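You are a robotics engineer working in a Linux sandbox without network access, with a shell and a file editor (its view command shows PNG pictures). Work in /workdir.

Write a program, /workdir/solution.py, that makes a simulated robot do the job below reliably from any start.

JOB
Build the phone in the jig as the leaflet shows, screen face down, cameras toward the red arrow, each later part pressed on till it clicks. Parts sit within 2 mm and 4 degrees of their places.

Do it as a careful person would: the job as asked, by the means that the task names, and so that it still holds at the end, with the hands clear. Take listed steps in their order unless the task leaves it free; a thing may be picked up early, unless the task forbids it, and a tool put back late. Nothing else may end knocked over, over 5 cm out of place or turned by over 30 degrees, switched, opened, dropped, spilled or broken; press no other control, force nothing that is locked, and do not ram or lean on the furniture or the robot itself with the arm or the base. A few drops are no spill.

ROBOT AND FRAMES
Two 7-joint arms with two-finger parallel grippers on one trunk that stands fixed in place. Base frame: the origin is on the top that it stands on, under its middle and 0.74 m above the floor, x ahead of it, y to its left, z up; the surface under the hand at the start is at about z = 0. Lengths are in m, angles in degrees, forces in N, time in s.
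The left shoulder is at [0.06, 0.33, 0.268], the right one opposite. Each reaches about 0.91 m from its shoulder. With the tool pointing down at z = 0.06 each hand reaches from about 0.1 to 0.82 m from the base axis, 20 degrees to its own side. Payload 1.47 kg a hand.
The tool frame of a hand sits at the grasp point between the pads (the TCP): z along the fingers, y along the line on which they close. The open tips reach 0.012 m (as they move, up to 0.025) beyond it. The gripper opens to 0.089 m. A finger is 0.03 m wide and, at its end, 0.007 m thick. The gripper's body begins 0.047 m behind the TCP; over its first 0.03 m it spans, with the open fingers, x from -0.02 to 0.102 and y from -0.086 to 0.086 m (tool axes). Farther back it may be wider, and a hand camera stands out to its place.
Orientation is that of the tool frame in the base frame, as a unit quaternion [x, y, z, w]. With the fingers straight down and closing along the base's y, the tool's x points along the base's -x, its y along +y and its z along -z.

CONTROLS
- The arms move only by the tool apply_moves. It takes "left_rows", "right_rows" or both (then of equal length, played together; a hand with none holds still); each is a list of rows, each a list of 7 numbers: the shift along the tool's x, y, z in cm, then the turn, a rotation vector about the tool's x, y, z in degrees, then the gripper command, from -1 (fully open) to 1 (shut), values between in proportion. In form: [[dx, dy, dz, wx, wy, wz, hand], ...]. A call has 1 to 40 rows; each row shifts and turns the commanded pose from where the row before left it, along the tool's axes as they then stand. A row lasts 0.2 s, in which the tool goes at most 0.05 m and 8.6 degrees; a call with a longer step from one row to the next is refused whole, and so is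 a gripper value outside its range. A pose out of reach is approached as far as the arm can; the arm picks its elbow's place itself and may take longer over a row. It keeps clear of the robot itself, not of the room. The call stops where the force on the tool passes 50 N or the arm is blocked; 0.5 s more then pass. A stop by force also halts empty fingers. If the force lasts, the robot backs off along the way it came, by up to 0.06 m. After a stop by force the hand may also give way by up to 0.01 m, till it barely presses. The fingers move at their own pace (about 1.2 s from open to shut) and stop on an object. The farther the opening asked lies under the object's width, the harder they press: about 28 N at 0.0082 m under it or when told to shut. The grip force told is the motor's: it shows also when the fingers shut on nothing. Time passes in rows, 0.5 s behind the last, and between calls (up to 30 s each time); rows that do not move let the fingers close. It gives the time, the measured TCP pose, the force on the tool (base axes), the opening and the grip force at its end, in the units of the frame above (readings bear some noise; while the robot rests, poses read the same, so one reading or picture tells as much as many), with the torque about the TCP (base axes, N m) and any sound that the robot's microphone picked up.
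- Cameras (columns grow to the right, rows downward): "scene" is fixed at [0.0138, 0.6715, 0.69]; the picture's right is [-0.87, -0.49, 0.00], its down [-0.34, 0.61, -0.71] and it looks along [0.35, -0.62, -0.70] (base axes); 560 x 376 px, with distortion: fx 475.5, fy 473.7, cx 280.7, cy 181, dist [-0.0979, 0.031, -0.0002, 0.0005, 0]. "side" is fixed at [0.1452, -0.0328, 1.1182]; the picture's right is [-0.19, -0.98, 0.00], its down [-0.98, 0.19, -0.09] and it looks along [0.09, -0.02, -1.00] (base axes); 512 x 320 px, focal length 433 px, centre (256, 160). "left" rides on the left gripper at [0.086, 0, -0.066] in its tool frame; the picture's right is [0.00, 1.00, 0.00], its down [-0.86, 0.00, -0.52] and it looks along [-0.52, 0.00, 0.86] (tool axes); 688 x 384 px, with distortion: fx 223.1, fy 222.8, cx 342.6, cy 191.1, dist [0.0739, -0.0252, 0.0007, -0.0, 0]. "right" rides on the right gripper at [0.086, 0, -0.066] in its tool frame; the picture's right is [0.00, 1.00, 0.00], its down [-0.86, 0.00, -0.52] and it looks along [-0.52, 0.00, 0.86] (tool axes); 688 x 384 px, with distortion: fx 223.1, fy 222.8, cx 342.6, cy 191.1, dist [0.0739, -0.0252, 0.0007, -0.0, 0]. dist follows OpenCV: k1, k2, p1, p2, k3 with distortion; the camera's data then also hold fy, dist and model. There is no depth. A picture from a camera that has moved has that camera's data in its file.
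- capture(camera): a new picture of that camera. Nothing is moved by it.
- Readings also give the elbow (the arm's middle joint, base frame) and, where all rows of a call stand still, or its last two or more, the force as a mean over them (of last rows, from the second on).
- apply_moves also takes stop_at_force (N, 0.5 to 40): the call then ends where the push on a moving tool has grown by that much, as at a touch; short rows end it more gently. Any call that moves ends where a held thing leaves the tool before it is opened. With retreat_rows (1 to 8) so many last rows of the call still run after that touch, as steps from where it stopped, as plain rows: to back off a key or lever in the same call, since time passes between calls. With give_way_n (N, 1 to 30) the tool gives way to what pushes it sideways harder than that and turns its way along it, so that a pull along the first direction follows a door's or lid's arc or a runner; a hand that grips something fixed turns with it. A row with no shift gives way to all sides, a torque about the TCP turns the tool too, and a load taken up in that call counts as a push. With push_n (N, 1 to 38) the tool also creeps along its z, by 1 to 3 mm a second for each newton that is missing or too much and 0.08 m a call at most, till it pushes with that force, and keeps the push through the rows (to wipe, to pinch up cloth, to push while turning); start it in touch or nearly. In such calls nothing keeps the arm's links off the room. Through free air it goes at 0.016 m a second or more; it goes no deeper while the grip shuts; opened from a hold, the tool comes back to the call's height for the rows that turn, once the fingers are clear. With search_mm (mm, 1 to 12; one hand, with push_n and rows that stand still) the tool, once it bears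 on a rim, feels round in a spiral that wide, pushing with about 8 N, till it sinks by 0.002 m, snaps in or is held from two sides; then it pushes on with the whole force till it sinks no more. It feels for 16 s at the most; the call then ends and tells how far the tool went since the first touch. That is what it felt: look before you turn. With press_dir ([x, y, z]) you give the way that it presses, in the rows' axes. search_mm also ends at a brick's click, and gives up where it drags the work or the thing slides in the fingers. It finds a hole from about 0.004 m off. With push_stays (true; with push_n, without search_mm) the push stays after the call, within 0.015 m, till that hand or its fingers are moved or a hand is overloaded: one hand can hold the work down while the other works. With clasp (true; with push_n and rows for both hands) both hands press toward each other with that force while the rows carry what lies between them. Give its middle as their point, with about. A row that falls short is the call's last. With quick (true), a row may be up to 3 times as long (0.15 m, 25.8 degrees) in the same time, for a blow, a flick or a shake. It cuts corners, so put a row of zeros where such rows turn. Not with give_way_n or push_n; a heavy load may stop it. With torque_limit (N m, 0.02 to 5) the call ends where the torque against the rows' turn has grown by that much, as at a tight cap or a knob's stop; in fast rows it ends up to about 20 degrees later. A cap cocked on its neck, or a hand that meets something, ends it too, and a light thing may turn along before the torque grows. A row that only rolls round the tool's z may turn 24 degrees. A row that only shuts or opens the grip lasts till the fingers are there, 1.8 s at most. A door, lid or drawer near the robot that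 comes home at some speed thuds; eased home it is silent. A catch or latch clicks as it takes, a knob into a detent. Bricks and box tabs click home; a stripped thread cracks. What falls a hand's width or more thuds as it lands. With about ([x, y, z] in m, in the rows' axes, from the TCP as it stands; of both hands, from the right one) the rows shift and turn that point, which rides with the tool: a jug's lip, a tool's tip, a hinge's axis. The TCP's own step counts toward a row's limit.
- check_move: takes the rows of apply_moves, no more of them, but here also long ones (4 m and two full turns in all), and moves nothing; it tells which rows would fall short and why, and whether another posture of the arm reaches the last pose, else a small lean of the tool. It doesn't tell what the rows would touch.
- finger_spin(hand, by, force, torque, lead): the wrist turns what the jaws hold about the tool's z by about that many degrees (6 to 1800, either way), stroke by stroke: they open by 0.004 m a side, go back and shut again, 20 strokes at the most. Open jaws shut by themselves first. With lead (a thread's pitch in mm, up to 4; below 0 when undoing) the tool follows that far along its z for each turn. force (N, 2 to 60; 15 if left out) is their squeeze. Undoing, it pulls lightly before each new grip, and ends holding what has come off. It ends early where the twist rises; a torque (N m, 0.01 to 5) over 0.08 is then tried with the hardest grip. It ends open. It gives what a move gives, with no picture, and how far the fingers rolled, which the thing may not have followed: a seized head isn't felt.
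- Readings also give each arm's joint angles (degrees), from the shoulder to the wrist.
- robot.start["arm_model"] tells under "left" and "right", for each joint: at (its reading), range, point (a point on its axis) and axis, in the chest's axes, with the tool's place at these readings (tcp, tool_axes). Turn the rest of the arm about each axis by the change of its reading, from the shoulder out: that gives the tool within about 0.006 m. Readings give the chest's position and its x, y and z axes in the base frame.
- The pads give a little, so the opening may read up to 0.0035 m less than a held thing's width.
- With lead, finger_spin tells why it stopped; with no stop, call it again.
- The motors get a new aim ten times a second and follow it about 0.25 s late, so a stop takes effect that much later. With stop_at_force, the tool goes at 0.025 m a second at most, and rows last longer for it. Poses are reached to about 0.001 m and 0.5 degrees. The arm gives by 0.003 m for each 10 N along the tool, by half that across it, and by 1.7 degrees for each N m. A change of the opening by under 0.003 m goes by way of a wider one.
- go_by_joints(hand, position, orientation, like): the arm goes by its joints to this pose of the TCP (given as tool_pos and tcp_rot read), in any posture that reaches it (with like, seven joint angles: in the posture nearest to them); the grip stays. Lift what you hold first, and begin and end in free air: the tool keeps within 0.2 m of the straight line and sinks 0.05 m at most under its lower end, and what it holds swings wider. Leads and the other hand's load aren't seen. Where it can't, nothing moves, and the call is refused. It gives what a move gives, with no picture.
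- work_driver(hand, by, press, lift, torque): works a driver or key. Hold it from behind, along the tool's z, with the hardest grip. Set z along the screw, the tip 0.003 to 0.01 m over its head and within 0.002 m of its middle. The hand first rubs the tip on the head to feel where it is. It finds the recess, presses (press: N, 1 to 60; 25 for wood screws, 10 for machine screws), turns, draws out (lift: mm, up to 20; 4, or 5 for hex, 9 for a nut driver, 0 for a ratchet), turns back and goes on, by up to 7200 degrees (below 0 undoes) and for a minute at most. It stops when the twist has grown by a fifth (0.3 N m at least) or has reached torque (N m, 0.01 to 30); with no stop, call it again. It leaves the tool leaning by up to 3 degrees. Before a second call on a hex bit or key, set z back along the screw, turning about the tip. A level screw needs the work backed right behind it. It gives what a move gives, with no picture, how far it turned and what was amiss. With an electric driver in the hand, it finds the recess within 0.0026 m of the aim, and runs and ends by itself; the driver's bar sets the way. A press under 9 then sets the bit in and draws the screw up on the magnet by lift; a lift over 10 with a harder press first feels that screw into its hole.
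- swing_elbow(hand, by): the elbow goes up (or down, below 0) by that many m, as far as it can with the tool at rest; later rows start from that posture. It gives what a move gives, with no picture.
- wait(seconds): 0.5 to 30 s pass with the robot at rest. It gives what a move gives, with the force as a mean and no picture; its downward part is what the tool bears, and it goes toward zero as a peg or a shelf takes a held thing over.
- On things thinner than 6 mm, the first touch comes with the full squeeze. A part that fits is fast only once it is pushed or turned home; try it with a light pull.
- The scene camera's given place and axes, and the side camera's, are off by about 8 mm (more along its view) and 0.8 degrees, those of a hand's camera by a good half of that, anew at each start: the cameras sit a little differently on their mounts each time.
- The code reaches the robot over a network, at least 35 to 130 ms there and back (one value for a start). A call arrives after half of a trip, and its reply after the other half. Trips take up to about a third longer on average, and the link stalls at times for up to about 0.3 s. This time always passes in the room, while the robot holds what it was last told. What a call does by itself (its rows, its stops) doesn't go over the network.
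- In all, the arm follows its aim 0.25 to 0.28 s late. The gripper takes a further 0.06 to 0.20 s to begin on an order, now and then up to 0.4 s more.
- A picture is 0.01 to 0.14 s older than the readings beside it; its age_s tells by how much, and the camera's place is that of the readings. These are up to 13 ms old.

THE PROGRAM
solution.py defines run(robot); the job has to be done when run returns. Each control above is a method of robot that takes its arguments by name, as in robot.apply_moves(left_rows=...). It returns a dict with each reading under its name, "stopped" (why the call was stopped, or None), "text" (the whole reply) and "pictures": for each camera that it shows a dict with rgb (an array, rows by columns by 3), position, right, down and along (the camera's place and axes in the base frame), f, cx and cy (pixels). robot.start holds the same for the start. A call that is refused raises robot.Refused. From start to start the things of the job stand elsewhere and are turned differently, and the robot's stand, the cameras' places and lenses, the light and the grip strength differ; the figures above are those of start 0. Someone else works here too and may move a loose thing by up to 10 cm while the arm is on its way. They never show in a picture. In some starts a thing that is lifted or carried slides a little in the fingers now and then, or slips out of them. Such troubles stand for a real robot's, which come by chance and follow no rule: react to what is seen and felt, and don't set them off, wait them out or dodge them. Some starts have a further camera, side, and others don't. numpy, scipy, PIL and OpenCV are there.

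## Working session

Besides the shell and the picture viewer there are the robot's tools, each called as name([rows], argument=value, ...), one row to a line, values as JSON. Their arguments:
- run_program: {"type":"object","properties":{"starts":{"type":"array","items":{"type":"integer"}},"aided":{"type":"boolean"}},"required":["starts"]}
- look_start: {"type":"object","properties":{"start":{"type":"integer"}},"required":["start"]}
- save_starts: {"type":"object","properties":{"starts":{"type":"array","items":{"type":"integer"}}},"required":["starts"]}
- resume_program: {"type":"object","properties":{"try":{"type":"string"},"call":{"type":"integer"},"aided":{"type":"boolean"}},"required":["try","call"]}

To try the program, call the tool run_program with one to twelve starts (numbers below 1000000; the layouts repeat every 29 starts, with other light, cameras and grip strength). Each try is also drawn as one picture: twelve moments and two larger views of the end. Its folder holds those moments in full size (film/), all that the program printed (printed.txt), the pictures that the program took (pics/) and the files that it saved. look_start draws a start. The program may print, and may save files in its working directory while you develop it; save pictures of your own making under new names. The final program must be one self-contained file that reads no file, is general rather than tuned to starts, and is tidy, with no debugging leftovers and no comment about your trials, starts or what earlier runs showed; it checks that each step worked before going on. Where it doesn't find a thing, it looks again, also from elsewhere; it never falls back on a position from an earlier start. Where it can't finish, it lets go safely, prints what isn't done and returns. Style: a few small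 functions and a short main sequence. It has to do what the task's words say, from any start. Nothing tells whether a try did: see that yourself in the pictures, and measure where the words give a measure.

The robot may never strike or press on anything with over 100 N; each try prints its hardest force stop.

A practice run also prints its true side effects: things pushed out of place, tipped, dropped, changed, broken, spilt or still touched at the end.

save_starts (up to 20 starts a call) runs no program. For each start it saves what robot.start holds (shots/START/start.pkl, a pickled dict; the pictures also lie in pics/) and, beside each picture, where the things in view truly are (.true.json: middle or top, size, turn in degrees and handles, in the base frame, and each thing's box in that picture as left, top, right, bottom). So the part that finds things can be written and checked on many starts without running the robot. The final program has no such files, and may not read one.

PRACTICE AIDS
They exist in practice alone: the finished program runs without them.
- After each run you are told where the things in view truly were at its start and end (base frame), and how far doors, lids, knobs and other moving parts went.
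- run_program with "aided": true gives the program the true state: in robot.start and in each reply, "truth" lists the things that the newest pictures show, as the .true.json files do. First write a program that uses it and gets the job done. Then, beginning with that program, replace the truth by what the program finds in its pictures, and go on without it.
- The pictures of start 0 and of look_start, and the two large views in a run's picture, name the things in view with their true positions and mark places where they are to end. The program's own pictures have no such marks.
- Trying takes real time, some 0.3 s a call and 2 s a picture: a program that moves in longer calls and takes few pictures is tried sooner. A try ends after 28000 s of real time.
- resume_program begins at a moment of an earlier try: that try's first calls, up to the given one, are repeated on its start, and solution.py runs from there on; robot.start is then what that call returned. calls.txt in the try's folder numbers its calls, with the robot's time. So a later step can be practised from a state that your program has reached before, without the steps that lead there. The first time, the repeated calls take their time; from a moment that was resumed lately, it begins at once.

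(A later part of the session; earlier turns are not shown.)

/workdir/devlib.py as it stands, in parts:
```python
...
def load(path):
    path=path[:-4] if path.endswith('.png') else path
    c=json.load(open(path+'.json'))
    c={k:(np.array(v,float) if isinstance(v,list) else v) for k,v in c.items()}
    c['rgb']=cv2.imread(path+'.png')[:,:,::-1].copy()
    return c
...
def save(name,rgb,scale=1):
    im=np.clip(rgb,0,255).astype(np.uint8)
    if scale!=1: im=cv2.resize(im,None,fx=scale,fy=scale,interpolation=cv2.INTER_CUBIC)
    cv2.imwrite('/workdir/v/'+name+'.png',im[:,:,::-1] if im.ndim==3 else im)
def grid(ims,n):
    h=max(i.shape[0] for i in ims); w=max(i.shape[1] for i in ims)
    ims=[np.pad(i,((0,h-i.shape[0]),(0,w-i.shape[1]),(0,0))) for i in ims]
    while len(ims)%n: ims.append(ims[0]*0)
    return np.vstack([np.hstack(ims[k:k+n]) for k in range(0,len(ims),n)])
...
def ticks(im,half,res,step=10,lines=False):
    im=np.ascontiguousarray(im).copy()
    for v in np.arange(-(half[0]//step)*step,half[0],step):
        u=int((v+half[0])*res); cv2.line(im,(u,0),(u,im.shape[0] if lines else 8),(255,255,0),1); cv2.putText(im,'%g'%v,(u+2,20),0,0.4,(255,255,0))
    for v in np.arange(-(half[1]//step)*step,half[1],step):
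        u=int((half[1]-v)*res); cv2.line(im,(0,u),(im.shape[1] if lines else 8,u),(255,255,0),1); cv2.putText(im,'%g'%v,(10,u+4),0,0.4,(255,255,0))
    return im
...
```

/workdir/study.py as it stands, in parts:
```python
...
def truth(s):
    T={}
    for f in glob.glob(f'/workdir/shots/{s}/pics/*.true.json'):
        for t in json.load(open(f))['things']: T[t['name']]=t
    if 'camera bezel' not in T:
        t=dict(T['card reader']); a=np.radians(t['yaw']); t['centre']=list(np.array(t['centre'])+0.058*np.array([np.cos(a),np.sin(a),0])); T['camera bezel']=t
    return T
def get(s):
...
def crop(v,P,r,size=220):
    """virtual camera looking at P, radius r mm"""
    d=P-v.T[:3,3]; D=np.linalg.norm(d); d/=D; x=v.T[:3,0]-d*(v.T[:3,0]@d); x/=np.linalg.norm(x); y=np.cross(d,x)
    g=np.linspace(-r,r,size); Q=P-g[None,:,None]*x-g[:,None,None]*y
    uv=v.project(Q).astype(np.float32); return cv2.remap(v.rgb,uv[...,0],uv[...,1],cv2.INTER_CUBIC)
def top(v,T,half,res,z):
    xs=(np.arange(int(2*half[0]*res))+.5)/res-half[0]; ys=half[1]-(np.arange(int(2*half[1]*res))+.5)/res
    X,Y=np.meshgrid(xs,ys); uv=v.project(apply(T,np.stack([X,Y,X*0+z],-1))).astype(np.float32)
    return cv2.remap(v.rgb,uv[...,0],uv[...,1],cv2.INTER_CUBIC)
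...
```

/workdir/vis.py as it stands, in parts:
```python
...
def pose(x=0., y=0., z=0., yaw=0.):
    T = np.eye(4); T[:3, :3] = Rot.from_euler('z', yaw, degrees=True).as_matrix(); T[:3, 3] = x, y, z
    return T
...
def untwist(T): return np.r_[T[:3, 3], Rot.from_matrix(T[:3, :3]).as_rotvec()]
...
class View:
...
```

View /workdir/start0/pics/000_scene.png

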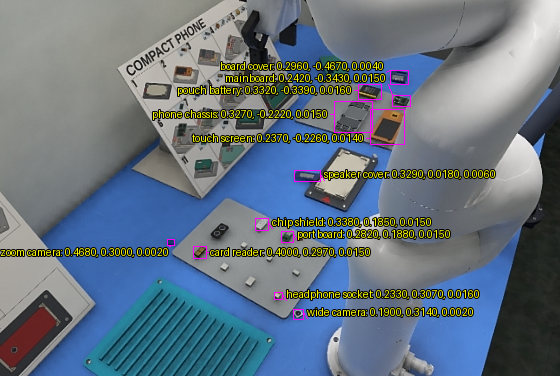

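```bash
cd /workdir; cat solution.py; cat t3.py; cat mdl_dev.py; cat t4.py; cat dimfit.py; ls runs runs/004_start0 runs/004_start0/pics | head -120; cat shots/0/pics/000_scene.true.json | head -c 1500
```

```text
import sys; sys.path.insert(0,'/workdir')
from explib import *
import json,glob
PLAN={13:('right',['touch screen','phone chassis','mainboard','pouch battery','earpiece','loudspeaker','zoom camera','back shell','speaker cover']),
      12:('left',['selfie camera','wide camera','vibration motor','port board','chip shield','headphone socket','card reader','camera bezel']),
      15:('right',['board cover','selfie camera','zoom camera','vibration motor','port board','chip shield'])}
def run(robot):
    start=int(os.getcwd().split('start')[-1]); hand,names=PLAN[start]
    A=Arm(robot,hand); O=Arm(robot,'left' if hand=='right' else 'right')
    if hand=='right': O.go([0.36,0.50,0.33],down(20))
    else: O.go([0.38,-0.25,0.33],down())
    _,jx,jy,_=pickle.load(open('/workdir/jigs.pkl','rb'))[start]; J=np.array([jx,jy,0])/1000
    T={}
    for f in glob.glob(f'/workdir/shots/{start}/pics/*.true.json'):
        for t in json.load(open(f))['things']: T[t['name']]=np.array(t['centre'])
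    T['camera bezel']=T['card reader']+[0.003,-0.058,0]
    sgn=1 if hand=='left' else -1
    cur=[0]
    def view(P,yaw,pitch,h,ang,tag):
        R=down(yaw,pitch); fw=np.array([np.cos(np.radians(yaw)),np.sin(np.radians(yaw)),0])
        hc=h+(R@CAM)[2]; c=P*[1,1,0]-fw*(hc-P[2])*np.tan(np.radians(ang))+[0,0,hc]; p=c-R@CAM
        wrist=p-R[:,2]*0.2
        if max(p[0],c[0]+0.02,wrist[0]-0.08)>J[0]+0.165: return
        base=np.array([0.06,0.33*sgn])
        if min(np.linalg.norm(p[:2]-base),np.linalg.norm(wrist[:2]-base))<0.2 or min(p[0],c[0],wrist[0])<0.14: return
        if abs(yaw-cur[0])>170: A.go(A.p,down((yaw+cur[0])/2))
        if np.linalg.norm(p-A.p)>0.2: A.go((p+A.p)/2*[1,1,0]+[0,0,0.08],R)
        cur[0]=yaw; A.go(p,R); A.shot(tag)
    A.go(J+[0,0,0.2],down())
    for yaw,pitch,h,ang in [(0,0,0.06,20),(0,20,0.12,40),(0,0,0.16,10),(90,-15,0.06,15),(180,0,0.06,20),(180,0,0.16,10),(240,0,0.08,20)]: view(J,yaw*sgn,pitch,h,ang,'jig')
    for k,n in enumerate(names):
        for yaw in (240,180,90,0)[::1 if k%2==0 else -1]:
            for t in A.r.get('truth',[]): T[t['name']]=np.array(t['centre'])
            P=T[n]; big=n in('touch screen','phone chassis','back shell')
            if yaw in (0,180): view(P,yaw*sgn,5,0.04+0.012*big,15+10*big,n)
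            view(P,yaw*sgn,25,0.045+0.012*big,45,n)
    A.dump()
import devlib,pickle,time,sys
from vis import *
def ortho(v,x0,y0,nx,ny,mmpp,z):
    X,Y=np.meshgrid(x0+np.arange(nx)*mmpp,y0+np.arange(ny)*mmpp); P=np.stack([X,Y,X*0+z],-1)
    uv=v.project(P).astype(np.float32)
    return cv2.remap(v.rgb,uv[...,0],uv[...,1],cv2.INTER_LINEAR)
def templ(yaw):
    im=np.zeros((110*4,110*4,3),np.uint8); im[:]=(65,110,180)
    for P,c in [(outline(0,0,175,96,6),(65,70,80)),(np.array([(-70,0),(-85,11),(-85,-11)]),(150,35,35)),(outline(0,0,133,67),(175,175,160))]:
        Q=apply(pose(0,0,0,yaw),np.c_[P,P[:,0]*0])[:,:2]*2+220; cv2.fillPoly(im,[Q.round().astype(np.int32)],c)
    return cv2.resize(im,(110,110),interpolation=cv2.INTER_AREA)[8:-8,25:-25]
out={}
for s in range(29):
    st=pickle.load(open(f'shots/{s}/start.pkl','rb')); res=[]
    for cam in ('left','right','side'):
        v=View(st['pictures'][cam]); im=ortho(v,0,-300,250,350,2,10)
        best=(0,)
        for yaw in range(-110,-69,3):
            r=cv2.matchTemplate(im,templ(yaw),cv2.TM_CCOEFF_NORMED); _,m,_,l=cv2.minMaxLoc(r)
            if m>best[0]: best=(round(m,2),(l[0]+29.5)*2,-300+(l[1]+46.5)*2,yaw)
        res.append(best)
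    out[s]=max(res); print(s,max(res),end='; ')
pickle.dump(out,open('jigs.pkl','wb'))
from vis import *
JP=dict(pl=171,pw=94,pz=6,pr=6,bl=132,bw=66.5,bz=14,wi=62.6,wj=29.4,wt=3.2,ww=20,wz=18,sx=77,sy=38,sd=7,sz=7,t0=-83,t1=-70,tw=11)
def jig(pl,pw,pz,pr,bl,bw,bz,wi,wj,wt,ww,wz,sx,sy,sd,sz,t0,t1,tw):
    P=[box(0,0,pl,pw,0,pz,'plate',pr),(np.array([(t1,0),(t0,tw),(t0,-tw)]),pz,pz,'red'),box(0,0,bl,bw,pz,bz,'cream')]
    for a in (1,-1):
        for b in (1,-1):
            P+=[box(a*(wi+wt/2),b*(wj+wt-ww/2),wt,ww,bz,wz,'stop%d%d'%(a,b)),box(a*(wi+wt-ww/2),b*(wj+wt/2),ww,wt,bz,wz,'stop%d%d'%(a,b))]
    return Model(P)
from study import *
V,T,X=get(13); Tr=truth(13)
def gain(im): return np.clip(im*(200/np.percentile(im,98)),0,255).astype(np.uint8)
def tops(n,half,res,z,idx,V=V,Tr=Tr):
    t=Tr[n]; T=pose(t['centre'][0]*1000,t['centre'][1]*1000,0,t['yaw']); S=[v for v in V if v.tag==n]
    return [devlib.ticks(gain(top(S[i],T,half,res,z)),half,res,10) for i in idx]
a=tops('phone chassis',(66,33),13,15,[1,4])
devlib.save('a',np.vstack(a))
from vis import *
def adj(T):
    R,t=T[:3,:3],T[:3,3]; K=np.array([[0,-t[2],t[1]],[t[2],0,-t[0]],[-t[1],t[0],0]])
    return np.block([[R,K@R],[np.zeros((3,3)),R]])
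def bundle(factory,P,free,views,T,X,stages,sigX=(5,5,5,.01,.01,.01),sigV=(.3,.3,.3,.001,.001,.001),sigT=(5,5,1e-3,1e-5,1e-5,.1),dsig=2.,verbose=True,E=None,h=0.3):
    """camera = raw @ X @ E_i"""
    P=dict(P); P0=dict(P); T0=T; X0=X; n=len(views); nd=len(free); E=E or [np.eye(4) for v in views]
    for coarse,soft,its in stages:
      for it in range(its):
        M=factory(**P); Mp=[(factory(**{**P,k:P[k]+h}),factory(**{**P,k:P[k]-h})) for k in free]
        N=12+nd+6*n; H=np.zeros((N,N)); g=np.zeros(N); ps=[]
        for i,v in enumerate(views):
            v.T=v.raw@X@E[i]; C=inv(v.T)@T
            p=Patch(M,v,C,coarse,soft); p.compare(C); J=p.jacobian(C); ps.append(p)
            Jc=-J@adj(inv(C)); cols=[J,Jc]
            for a,b in Mp:
                d=(p.cover(C,a)-p.cover(C,b))@p.col/(2*h); cols.append((d-blur(d,3))[p.on][:,:,None])
            cols.append(Jc)
            Hi,gi=p.normal(C,np.concatenate(cols,2)); idx=np.r_[:12+nd,12+nd+6*i:18+nd+6*i]
            H[np.ix_(idx,idx)]+=Hi; g[idx]+=gi
        w=1/np.r_[sigT,sigX,[dsig]*nd,list(sigV)*n]**2
        x0=np.r_[untwist(inv(T0)@T),untwist(inv(X0)@X),[P[k]-P0[k] for k in free],np.concatenate([untwist(e) for e in E])]
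        H+=np.diag(w); d=np.linalg.solve(H,g-w*x0)
        T=T@twist(d[:6]); X=X@twist(d[6:12])
        for j,k in enumerate(free): P[k]+=np.clip(d[12+j],-1.5,1.5)
        E=[e@twist(d[12+nd+6*i:18+nd+6*i]) for i,e in enumerate(E)]
      if verbose: print('stage',coarse,'rms',np.round(np.mean([np.sqrt((p.r**2).mean()) for p in ps]),2),'T',T[:3,3],np.degrees(untwist(T)[3:]),'X',untwist(X)*[1,1,1,57.3,57.3,57.3])
    sd=np.sqrt(np.diag(inv(H)))
    if verbose and free: print('  '+', '.join('%s=%.2f(%.2f)'%(k,P[k],sd[12+j]) for j,k in enumerate(free)))
    return P,T,X,E,ps
runs:
003_start7
004_start0
005_start0
006_start0
007_start12
007_start13
007_start15

runs/004_start0:
calls.txt
film
film.png
pics
printed.txt
solution.py

runs/004_start0/pics:
000_left.json
000_left.png
000_right.json
000_right.png
000_scene.json
000_scene.png
000_side.json
000_side.png
002_left.json
002_left.png
004_left.json
004_left.png
006_left.json
006_left.png
008_left.json
008_left.png
011_left.json
011_left.png
013_left.json
013_left.png
015_left.json
015_left.png
017_left.json
017_left.png
020_left.json
020_left.png
022_left.json
022_left.png
024_left.json
024_left.png
026_left.json
026_left.png
029_left.json
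029_left.png
031_left.json
031_left.png
033_left.json
033_left.png
037_left.json
037_left.png
039_left.json
039_left.png
041_left.json
041_left.png
043_left.json
043_left.png
046_left.json
046_left.png
048_left.json
048_left.png
{"time_s": 0.0, "things": [{"name": "touch screen", "centre": [0.237, -0.226, 0.014], "size": [0.124, 0.058, 0.003], "yaw": -87.0, "tilt": 0, "foot_top_z": [0.013, 0.016], "box": [370, 109, 404, 144]}, {"name": "phone chassis", "centre": [0.327, -0.222, 0.015], "size": [0.121, 0.055, 0.003], "yaw": -87.0, "tilt": 0, "foot_top_z": [0.013, 0.016], "box": [334, 101, 372, 132]}, {"name": "headphone socket", "centre": [0.233, 0.307, 0.016], "size": [0.01, 0.008, 0.005], "yaw": -93.0, "tilt": 0, "foot_top_z": [0.013, 0.018], "box": [274, 292, 282, 299]}, {"name": "earpiece", "centre": [0.229, -0.119, 0.002], "size": [0.008, 0.013, 0.004], "yaw": 47.0, "tilt": 180, "foot_top_z": [0.0, 0.004]}, {"name": "selfie camera", "centre": [0.26, 0.175, 0.008], "size": [0.008, 0.008, 0.005], "yaw": 123.0, "tilt": 0, "foot_top_z": [0.006, 0.011]}, {"name": "port board", "centre": [0.282, 0.188, 0.015], "size": [0.02, 0.015, 0.005], "yaw": -93.0, "tilt": 0, "foot_top_z": [0.013, 0.018], "box": [281, 231, 293, 242]}, {"name": "loudspeaker", "centre": [0.163, 0.158, 0.002], "size": [0.018, 0.013, 0.005], "yaw": -59.0, "tilt": 0, "foot_top_z": [0.0, 0.005]}, {"name": "vibration motor", "centre": [0.387, -0.089, 0.002], "size": [0.009, 0.009, 0.004], "yaw": -126.0, "tilt": 0, "foot_top_z": [0.0, 0.004]}, {"name": "mainboard", "centre": [0.242, -0.343, 0.015], "size": [0.032, 0.048, 0.004], "yaw": -87.0, "tilt": 0, "foot_top_z": [0.013, 0.017], "box": [392, 95, 410, 106]}, {"name": "wide camera", "ce
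```

```bash
cd /workdir; cat runs/004_start0/solution.py | tail -30; python -c "
import devlib,glob
fs=sorted(glob.glob('runs/004_start0/pics/0*_left.png'))
ims=[devlib.load(f)['rgb'][::2,::2] for f in fs]
import cv2,numpy as np
out=[]
for f,i in zip(fs,ims):
    i=np.ascontiguousarray(i); cv2.putText(i,f.split('/')[-1][:3],(5,20),0,0.7,(255,255,0),2); out.append(i)
devlib.save('a',devlib.grid(out,4))
"
```

```text
        w=Rot.from_matrix(s.R.T@R).as_rotvec()
        n=int(max(1,np.ceil(np.linalg.norm(p-s.p)/step),np.ceil(np.degrees(np.linalg.norm(w))/turn)))
        out=[]
        for i in range(n):
            Ri=s.R@Rot.from_rotvec(w*i/n).as_matrix()
            out.append([*(Ri.T@(p-s.p)/n*100),*np.degrees(w/n),s.grip])
        return [[float(v) for v in r] for r in out]
    def go(s,p,R=None,**k):
        p=np.array(p,float); R=s.R if R is None else R
        t=time.time()
        r=s.robot.apply_moves(**{s.h+'_rows':s.rows(p,R)},**k); s.read(r)
        print(s.h,'go',p.round(4),'err',((s.p-p)*1000).round(1),np.degrees(Rot.from_matrix(R.T@s.R).as_rotvec()).round(2),r['stopped'],list(r['pictures']),r['time'],round(time.time()-t,2))
        return r

def run(robot):
    print(os.getcwd(),os.listdir('.'),sys.version,[m for m in dir(robot) if not m.startswith('__')])
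    L=Arm(robot,'left')
    base=np.array([0.492,0,0.0]); up=np.array([0.45,0,0.893]); nrm=np.array([-0.893,0,0.45])
    R=down(0,42)
    cam=np.array([0.086,0,-0.066])
    first=True
    for hgt in (0.205,0.125,0.06):
        for y in (0.13,0.05,-0.03,-0.11,-0.19)[::1 if hgt!=0.125 else -1]:
            c=base+up*(hgt-0.012)+nrm*0.125+[0,y,0]
            r=L.go(c-R@cam,R,)
            if first: print(r['text']); first=False
            t=time.time(); r=robot.capture(camera='left'); print(list(r), time.time()-t)
    L.go([0.33,0.0,0.15],down())
    for p in [(0.35,0.0,0.06),(0.30,0.0,0.06),(0.27,-0.22,0.06),(0.36,-0.22,0.06),(0.36,0.2,0.06),(0.42,0.27,0.06)]:
        L.go(p,down()); robot.capture(camera='left')
```

View /workdir/v/a.png

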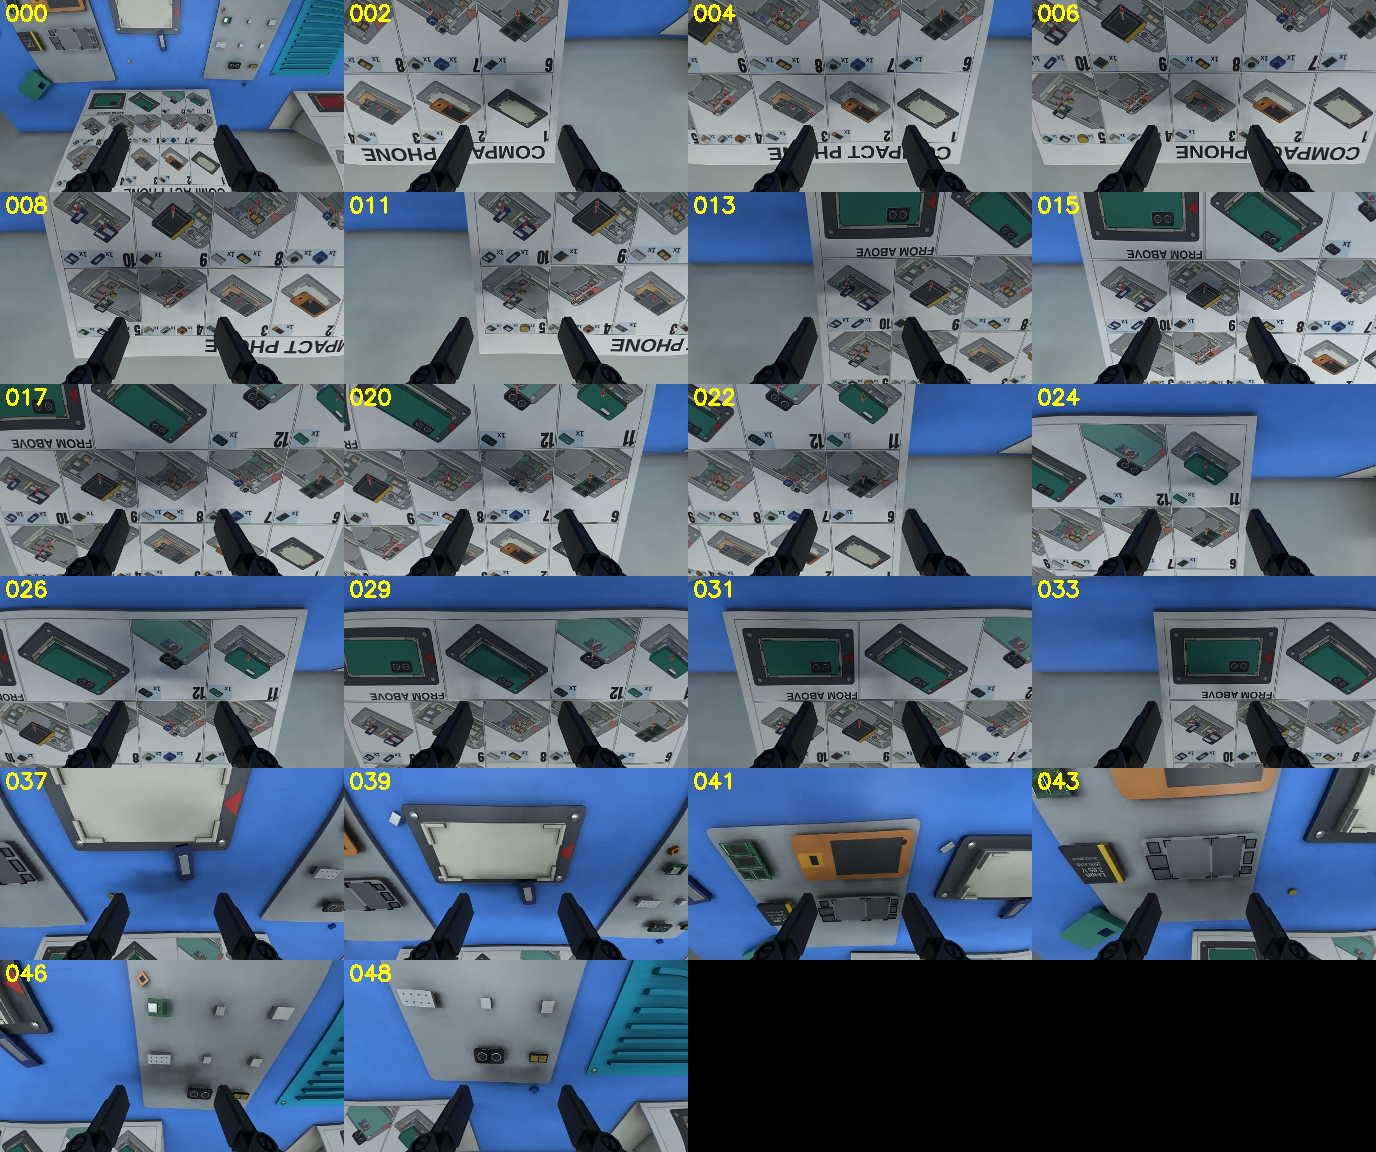

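```bash
cd /workdir; cat > t5.py <<'E'
from study import *
def gain(im): return np.clip(im*(220/np.percentile(im,99)),0,255).astype(np.uint8)
def tops(s,n,half,res,z,idx=None,step=5):
    V,T,X=get(s); Tr=truth(s)
    t=Tr[n]; T=pose(t['centre'][0]*1000,t['centre'][1]*1000,0,t['yaw']); S=[v for v in V if v.tag==n]
    print(n,t['centre'],t['yaw'],t['tilt'],t['foot_top_z'],len(S))
    return [devlib.ticks(gain(top(S[i],T,half,res,z)),half,res,step) for i in (idx or range(len(S)))]
if __name__=='__main__':
    a=tops(13,'mainboard',(20,28),11,15.5)
    devlib.save('a',devlib.grid(a,3))
    a=tops(15,'board cover',(27,31),9,7)
    devlib.save('b',devlib.grid(a,3))
E
python t5.py
```

```text
mainboard [0.283, -0.282, 0.015] -83.0 0 [0.013, 0.017] 3
board cover [0.195, -0.059, 0.004] -120.0 0 [0.0, 0.007] 4
```

View /workdir/v/a.png

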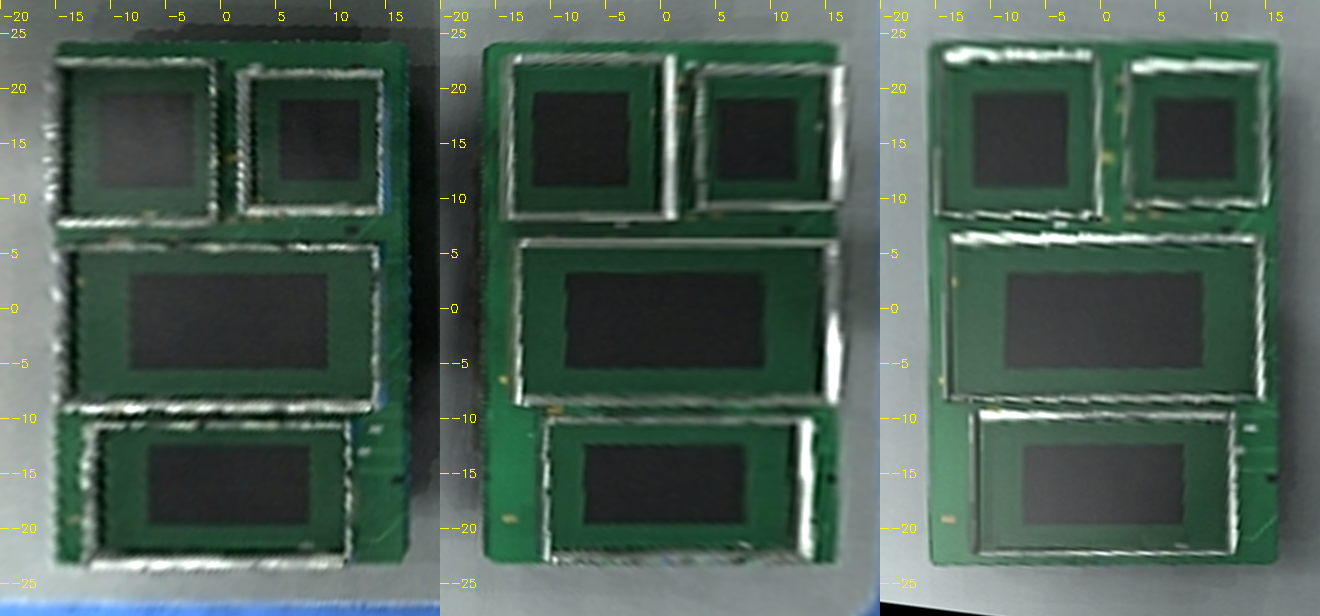

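View /workdir/v/b.png

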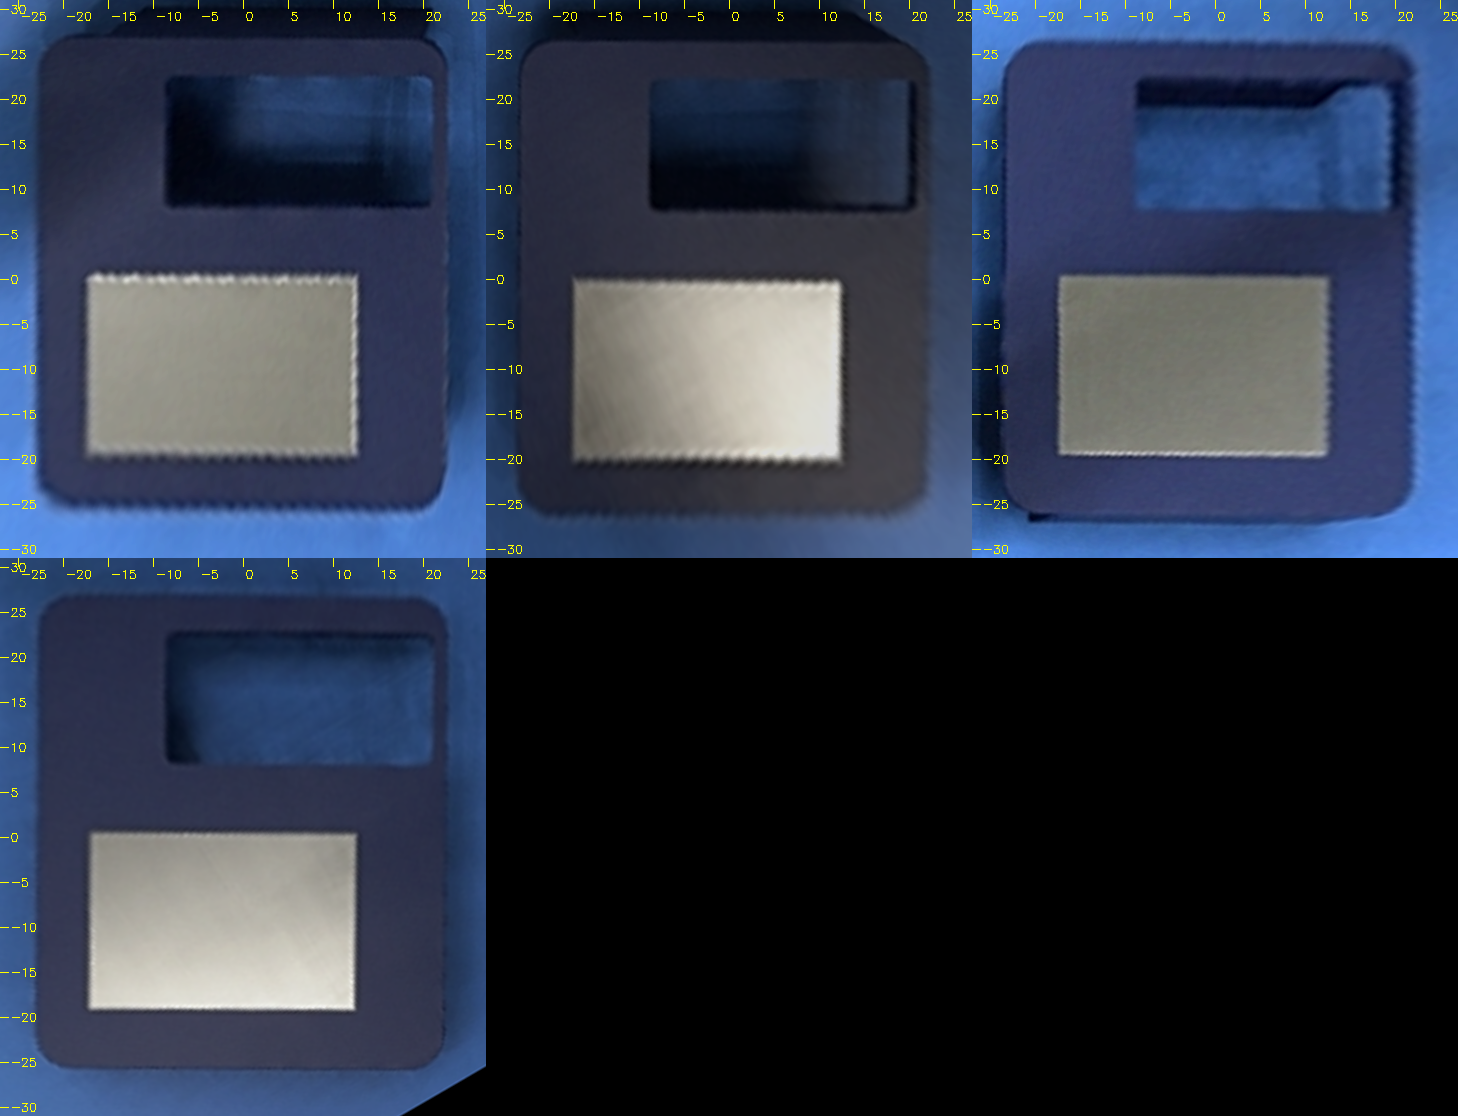

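```bash
cd /workdir; cat > t6.py <<'E'
from t5 import *
a=tops(13,'back shell',(66,33),5.5,11,step=10)+tops(13,'touch screen',(66,33),5.5,15.6,step=10)[:4]
devlib.save('a',devlib.grid(a,2))
a=tops(13,'speaker cover',(14,30),8,6)+tops(13,'pouch battery',(27,30),8,19)[:2]
devlib.save('b',np.hstack(a))
rows=[]
for s,names in ((13,['back shell','speaker cover','pouch battery','mainboard']),(15,['board cover'])):
    V,T,X=get(s); Tr=truth(s)
    for n in names:
        t=Tr[n]; ims=[gain(crop(v,np.array(t['centre'])*1000,max(t['size'])*500+6,330)) for v in V if v.tag==n]
        rows+=(ims+[ims[0]*0]*6)[:5]
devlib.save('c',devlib.grid(rows,5))
E
python t6.py
```

```text
back shell [0.437, 0.098, 0.006] -21.0 0 [0.0, 0.011] 2
touch screen [0.269, -0.166, 0.014] -83.0 0 [0.013, 0.016] 6
speaker cover [0.25, 0.067, 0.006] -46.0 7 [0.0, 0.012] 6
pouch battery [0.372, -0.271, 0.016] -83.0 0 [0.013, 0.019] 6
```

View /workdir/v/a.png

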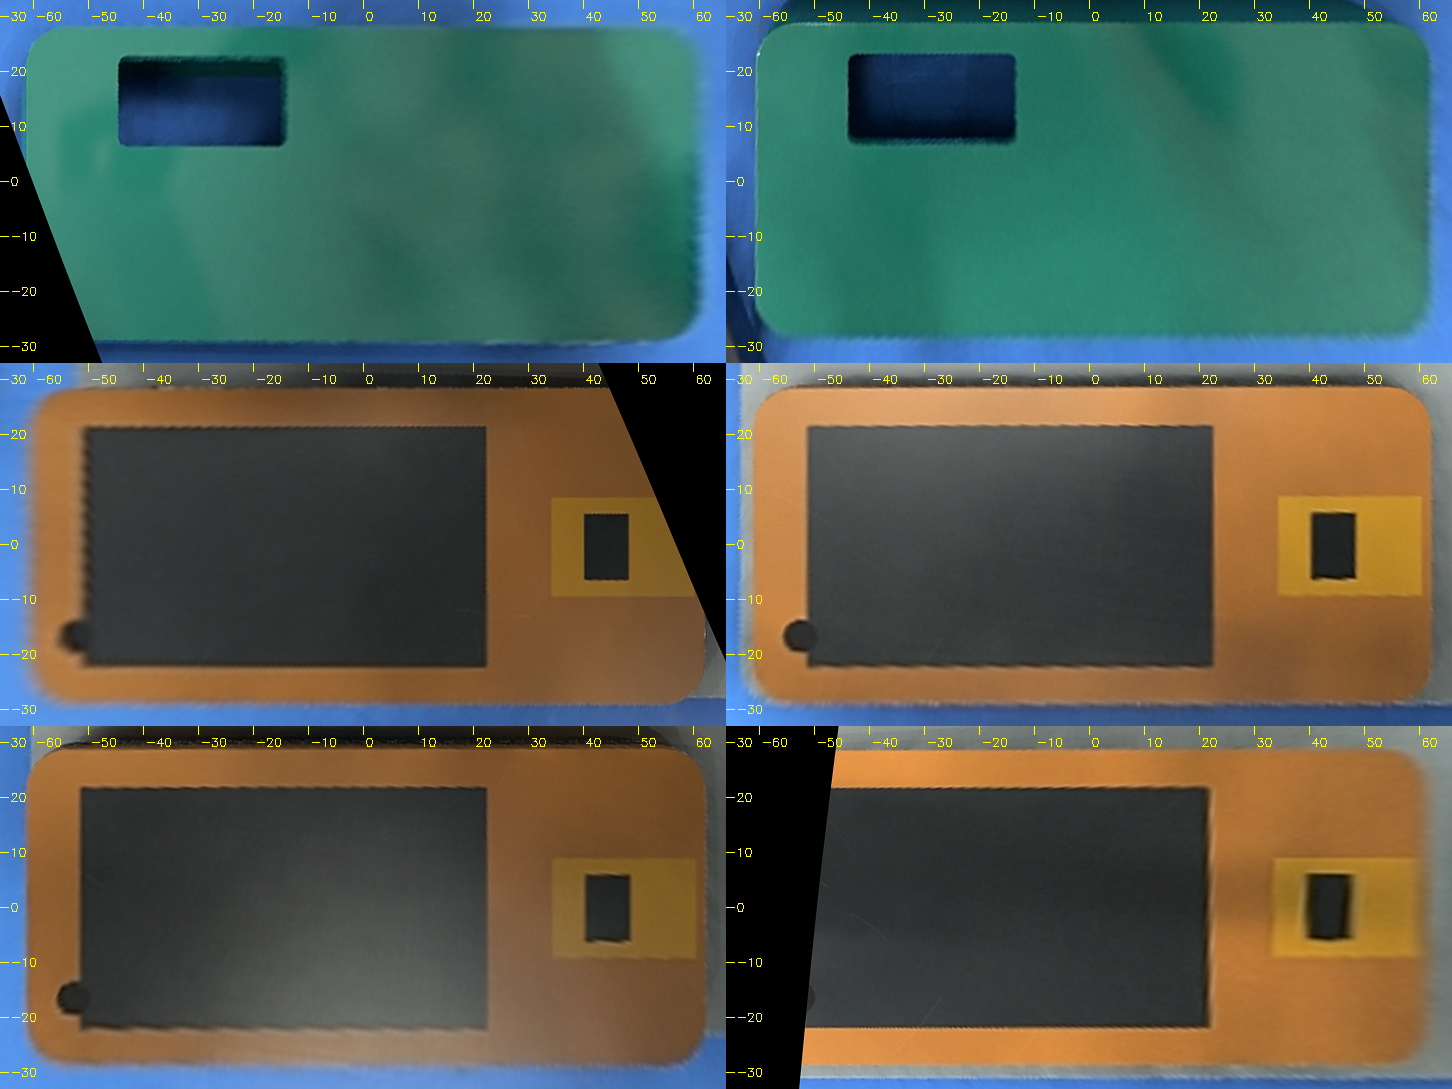

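View /workdir/v/b.png

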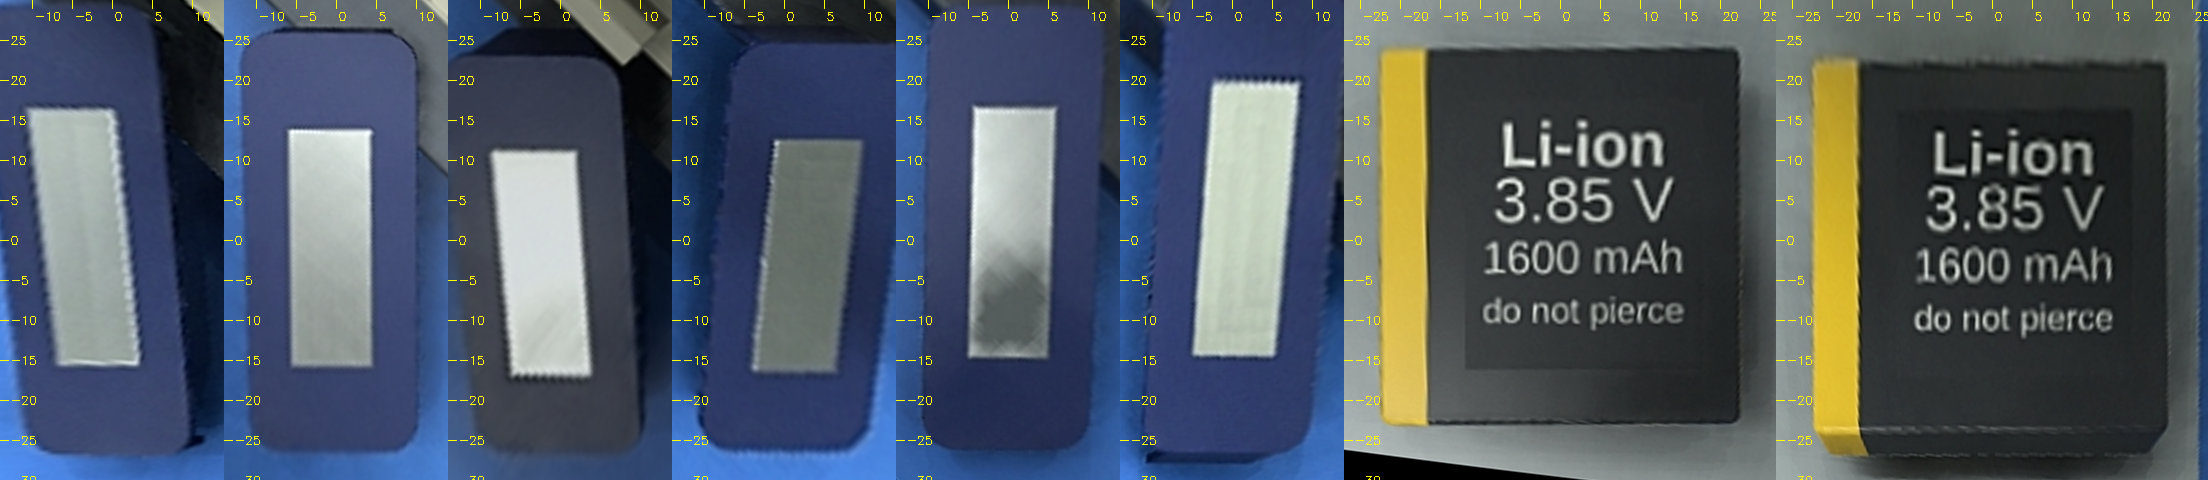

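View /workdir/v/c.png

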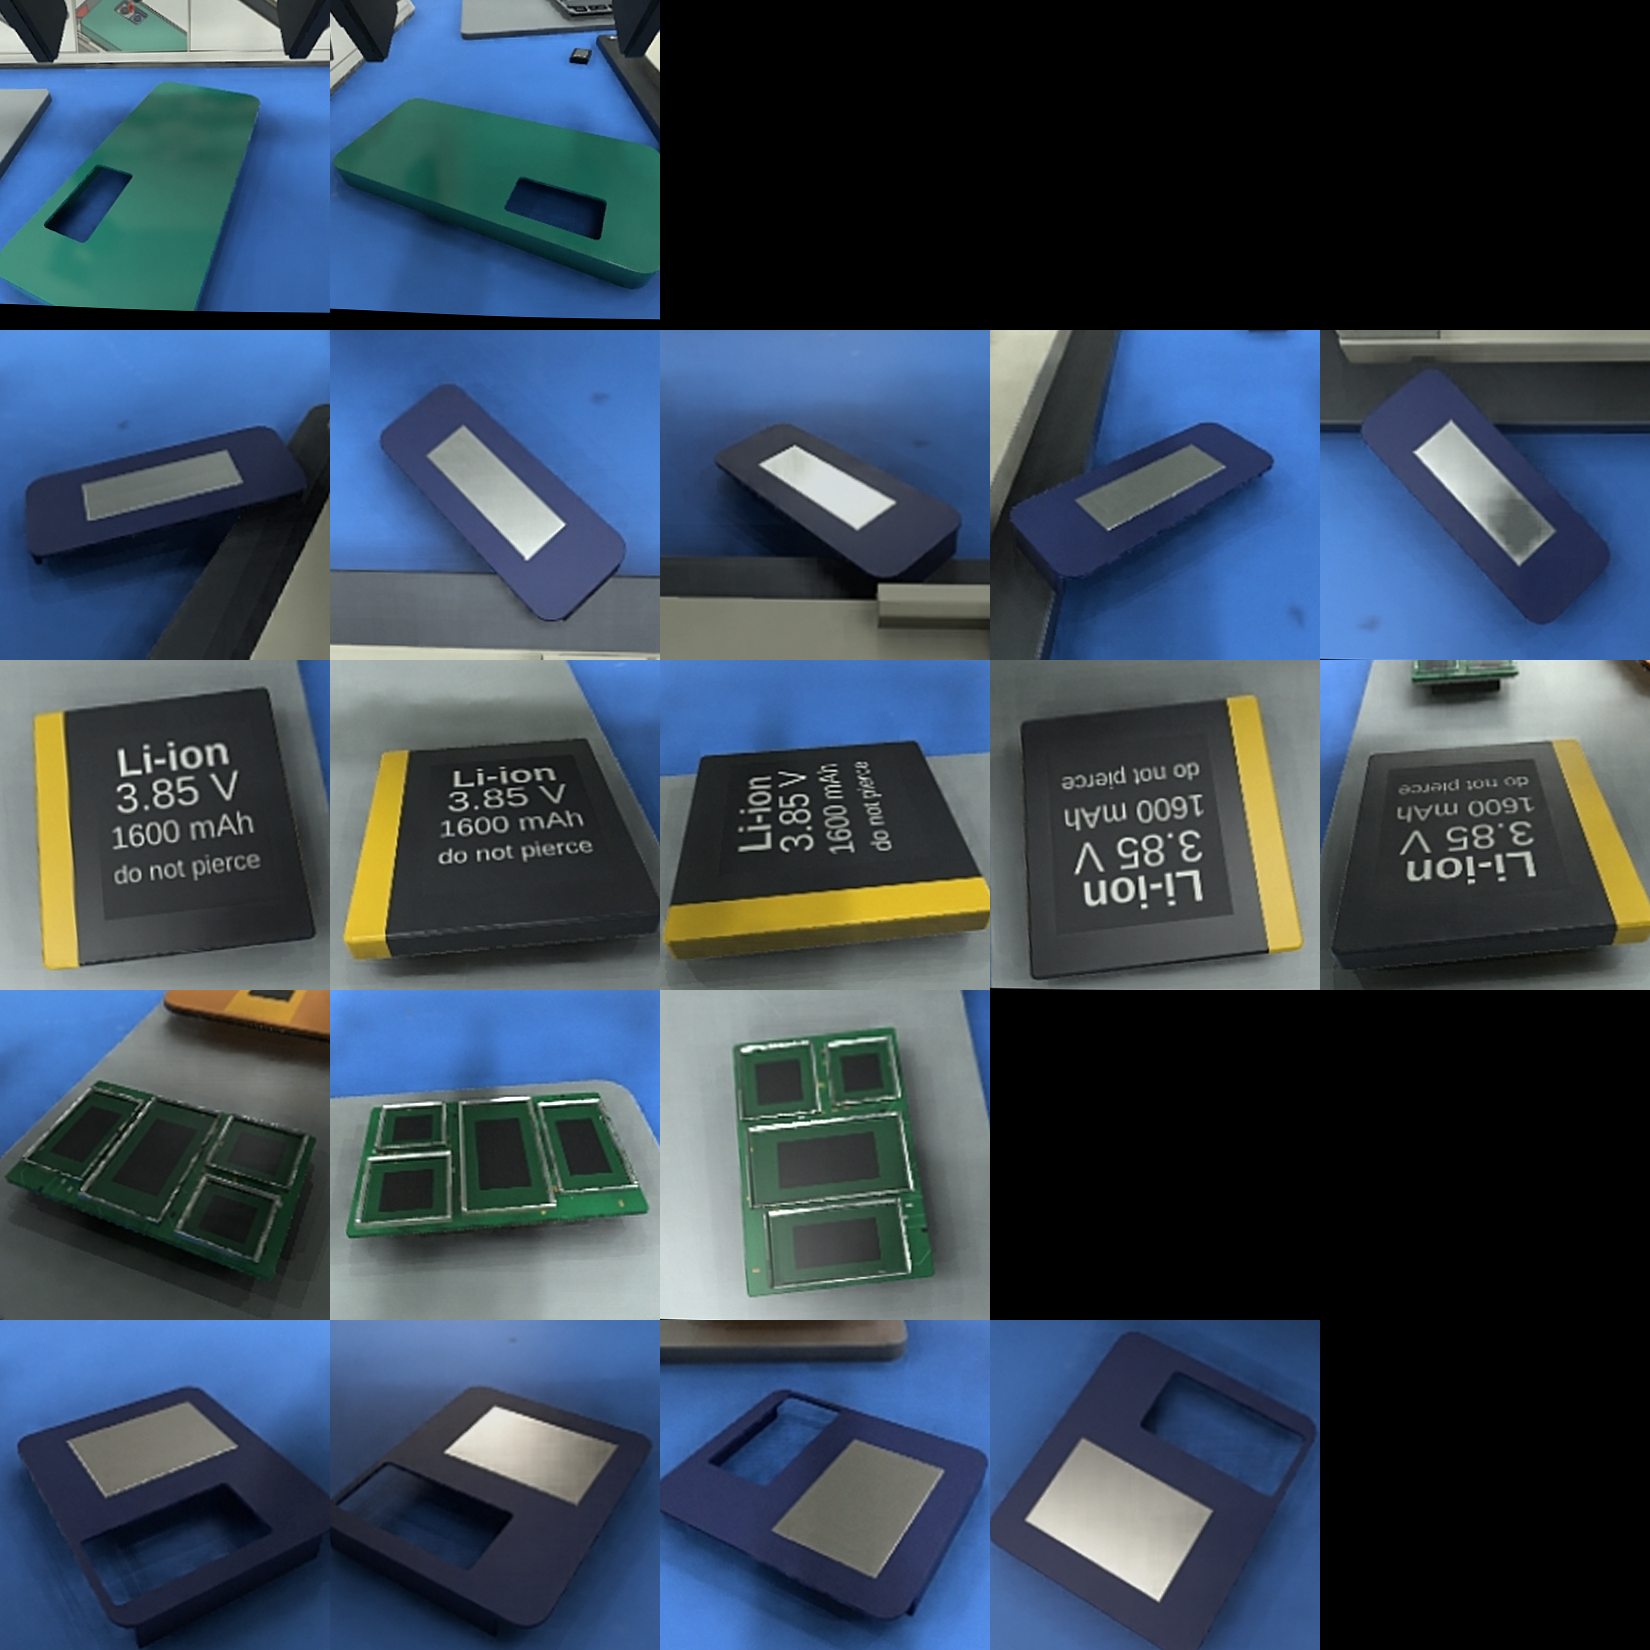

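```bash
cd /workdir; cat > t7.py <<'E'
from study import *
for s in (12,13,15):
    raw=pickle.load(open(glob.glob(f'/workdir/runs/007_start{s}/*.pkl')[0],'rb'))
    A=[];b=[];W=[]
    for c in raw:
        v=View(c); A.append(np.c_[c['R'],np.eye(3)]); b.append(v.T[:3,3]-c['p']*1000)
        W.append(Rot.from_matrix(c['R'].T@v.T[:3,:3]).as_rotvec())
    A=np.vstack(A);b=np.concatenate(b)
    x=np.linalg.lstsq(A,b,rcond=None)[0]; r=(b-A@x).reshape(-1,3)
    print(s,x,r.std(0),np.degrees(np.mean(W,0)),np.degrees(np.std(W,0)))
    print(pickle.load(open(f'cal{s}.pkl','rb'))[0][:3,3], untwist(pickle.load(open(f'cal{s}.pkl','rb'))[1]))
print(np.degrees(Rot.from_matrix(np.array([[0,-.8557,-.5175],[1,0,0],[0,-.5175,.8557]])).as_rotvec()))
Tr=truth(13)
for n,t in Tr.items(): print(n,t['centre'],t['yaw'],t['tilt'])
E
python t7.py; cat runs/006_start0/printed.txt | tail -30 | cut -c1-260
```

```text
12 [ 86.506   0.036 -66.171  -0.766  -0.531  -0.034] [0.205 0.197 0.156] [-24.404 -24.397  87.546] [0.054 0.047 0.061]
[311.844 129.167   0.   ] [-0.499  3.714 -0.716 -0.001  0.     0.003]
13 [ 86.319  -0.048 -66.518   0.136  -0.321  -0.898] [0.206 0.22  0.217] [-24.431 -24.364  87.523] [0.072 0.087 0.067]
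[313.033  29.393  -0.   ] [-3.753 -0.823 -2.639 -0.003  0.005 -0.003]
15 [ 86.436  -0.    -66.217  -0.122  -0.318  -0.483] [0.257 0.257 0.238] [-24.421 -24.407  87.56 ] [0.075 0.072 0.068]
[313.031  30.016   0.   ] [-2.256 -3.003 -3.708 -0.003  0.003  0.005]
[-24.421 -24.421  87.573]
touch screen [0.269, -0.166, 0.014] -83.0 0
phone chassis [0.358, -0.155, 0.015] -83.0 0
headphone socket [0.286, 0.309, 0.016] -89.0 0
earpiece [0.216, -0.02, 0.002] 91.0 0
port board [0.344, 0.195, 0.015] -89.0 0
loudspeaker [0.379, -0.023, 0.002] -110.0 0
mainboard [0.283, -0.282, 0.015] -83.0 0
wide camera [0.125, 0.233, 0.002] 162.0 0
zoom camera [0.316, 0.14, 0.002] -94.0 0
chip shield [0.4, 0.196, 0.015] -89.0 0
card reader [0.454, 0.313, 0.015] -89.0 0
pouch battery [0.372, -0.271, 0.016] -83.0 0
board cover [0.607, -0.27, 0.004] -177.0 0
speaker cover [0.25, 0.067, 0.006] -46.0 7
back shell [0.437, 0.098, 0.006] -21.0 0
camera bezel [0.455, 0.255, 0.015] -89.0 0
right_tool_pos: [0.4534, -0.4411, 0.2629]
right_tcp_rot: [0.0, 1.0, 0.0, 0.0]
right_force: [0.0, 0.1, 0.0]
right_torque: [0.01, 0.01, -0.01]
right_grip_width: 0.0887
right_gripper_force: 0.1
right_joint angles: [-66.6, -19.0, 45.3, 124.3, 14.3, 69.8, 152.1]
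right_elbow: [0.0697, -0.2584, 0.5586]
chest position: [-0.0001, 0.0001, 0.268]
chest axes: [[1.0, 0.0, 0.0], [0.0, 1.0, 0.0], [0.0, 0.0, 1.0]]
time: 73.1
left_tool_pos: [0.3002, 0.2998, 0.1496]
left_tcp_rot: [0.966, 0.259, 0.001, 0.001]
left_force: [-0.7, 0.2, 0.0]
left_torque: [0.0, -0.02, 0.01]
left_grip_width: 0.0888
left_gripper_force: 0.0
left_joint angles: [-50.3, -69.9, 52.8, 162.0, 49.3, 81.2, -6.0]
left_elbow: [-0.0783, 0.1004, 0.3989]
left hand out of reach, approached as far as the arm can: row 1
right_tool_pos: [0.4534, -0.4411, 0.2628]
right_tcp_rot: [0.0, 1.0, 0.0, 0.0]
right_force: [0.5, -0.2, -0.5]
right_torque: [0.01, 0.01, 0.02]
right_grip_width: 0.0887
right_gripper_force: 0.0
right_joint angles: [-66.6, -19.0, 45.3, 124.3, 14.3, 69.8, 152.1]
right_elbow: [0.0697, -0.2584, 0.5586]
chest position: [-0.0001, 0.0001, 0.268]
chest axes: [[1.0, 0.0, 0.0], [0.0, 1.0, 0.0], [0.0, 0.0, 1.0]]
```

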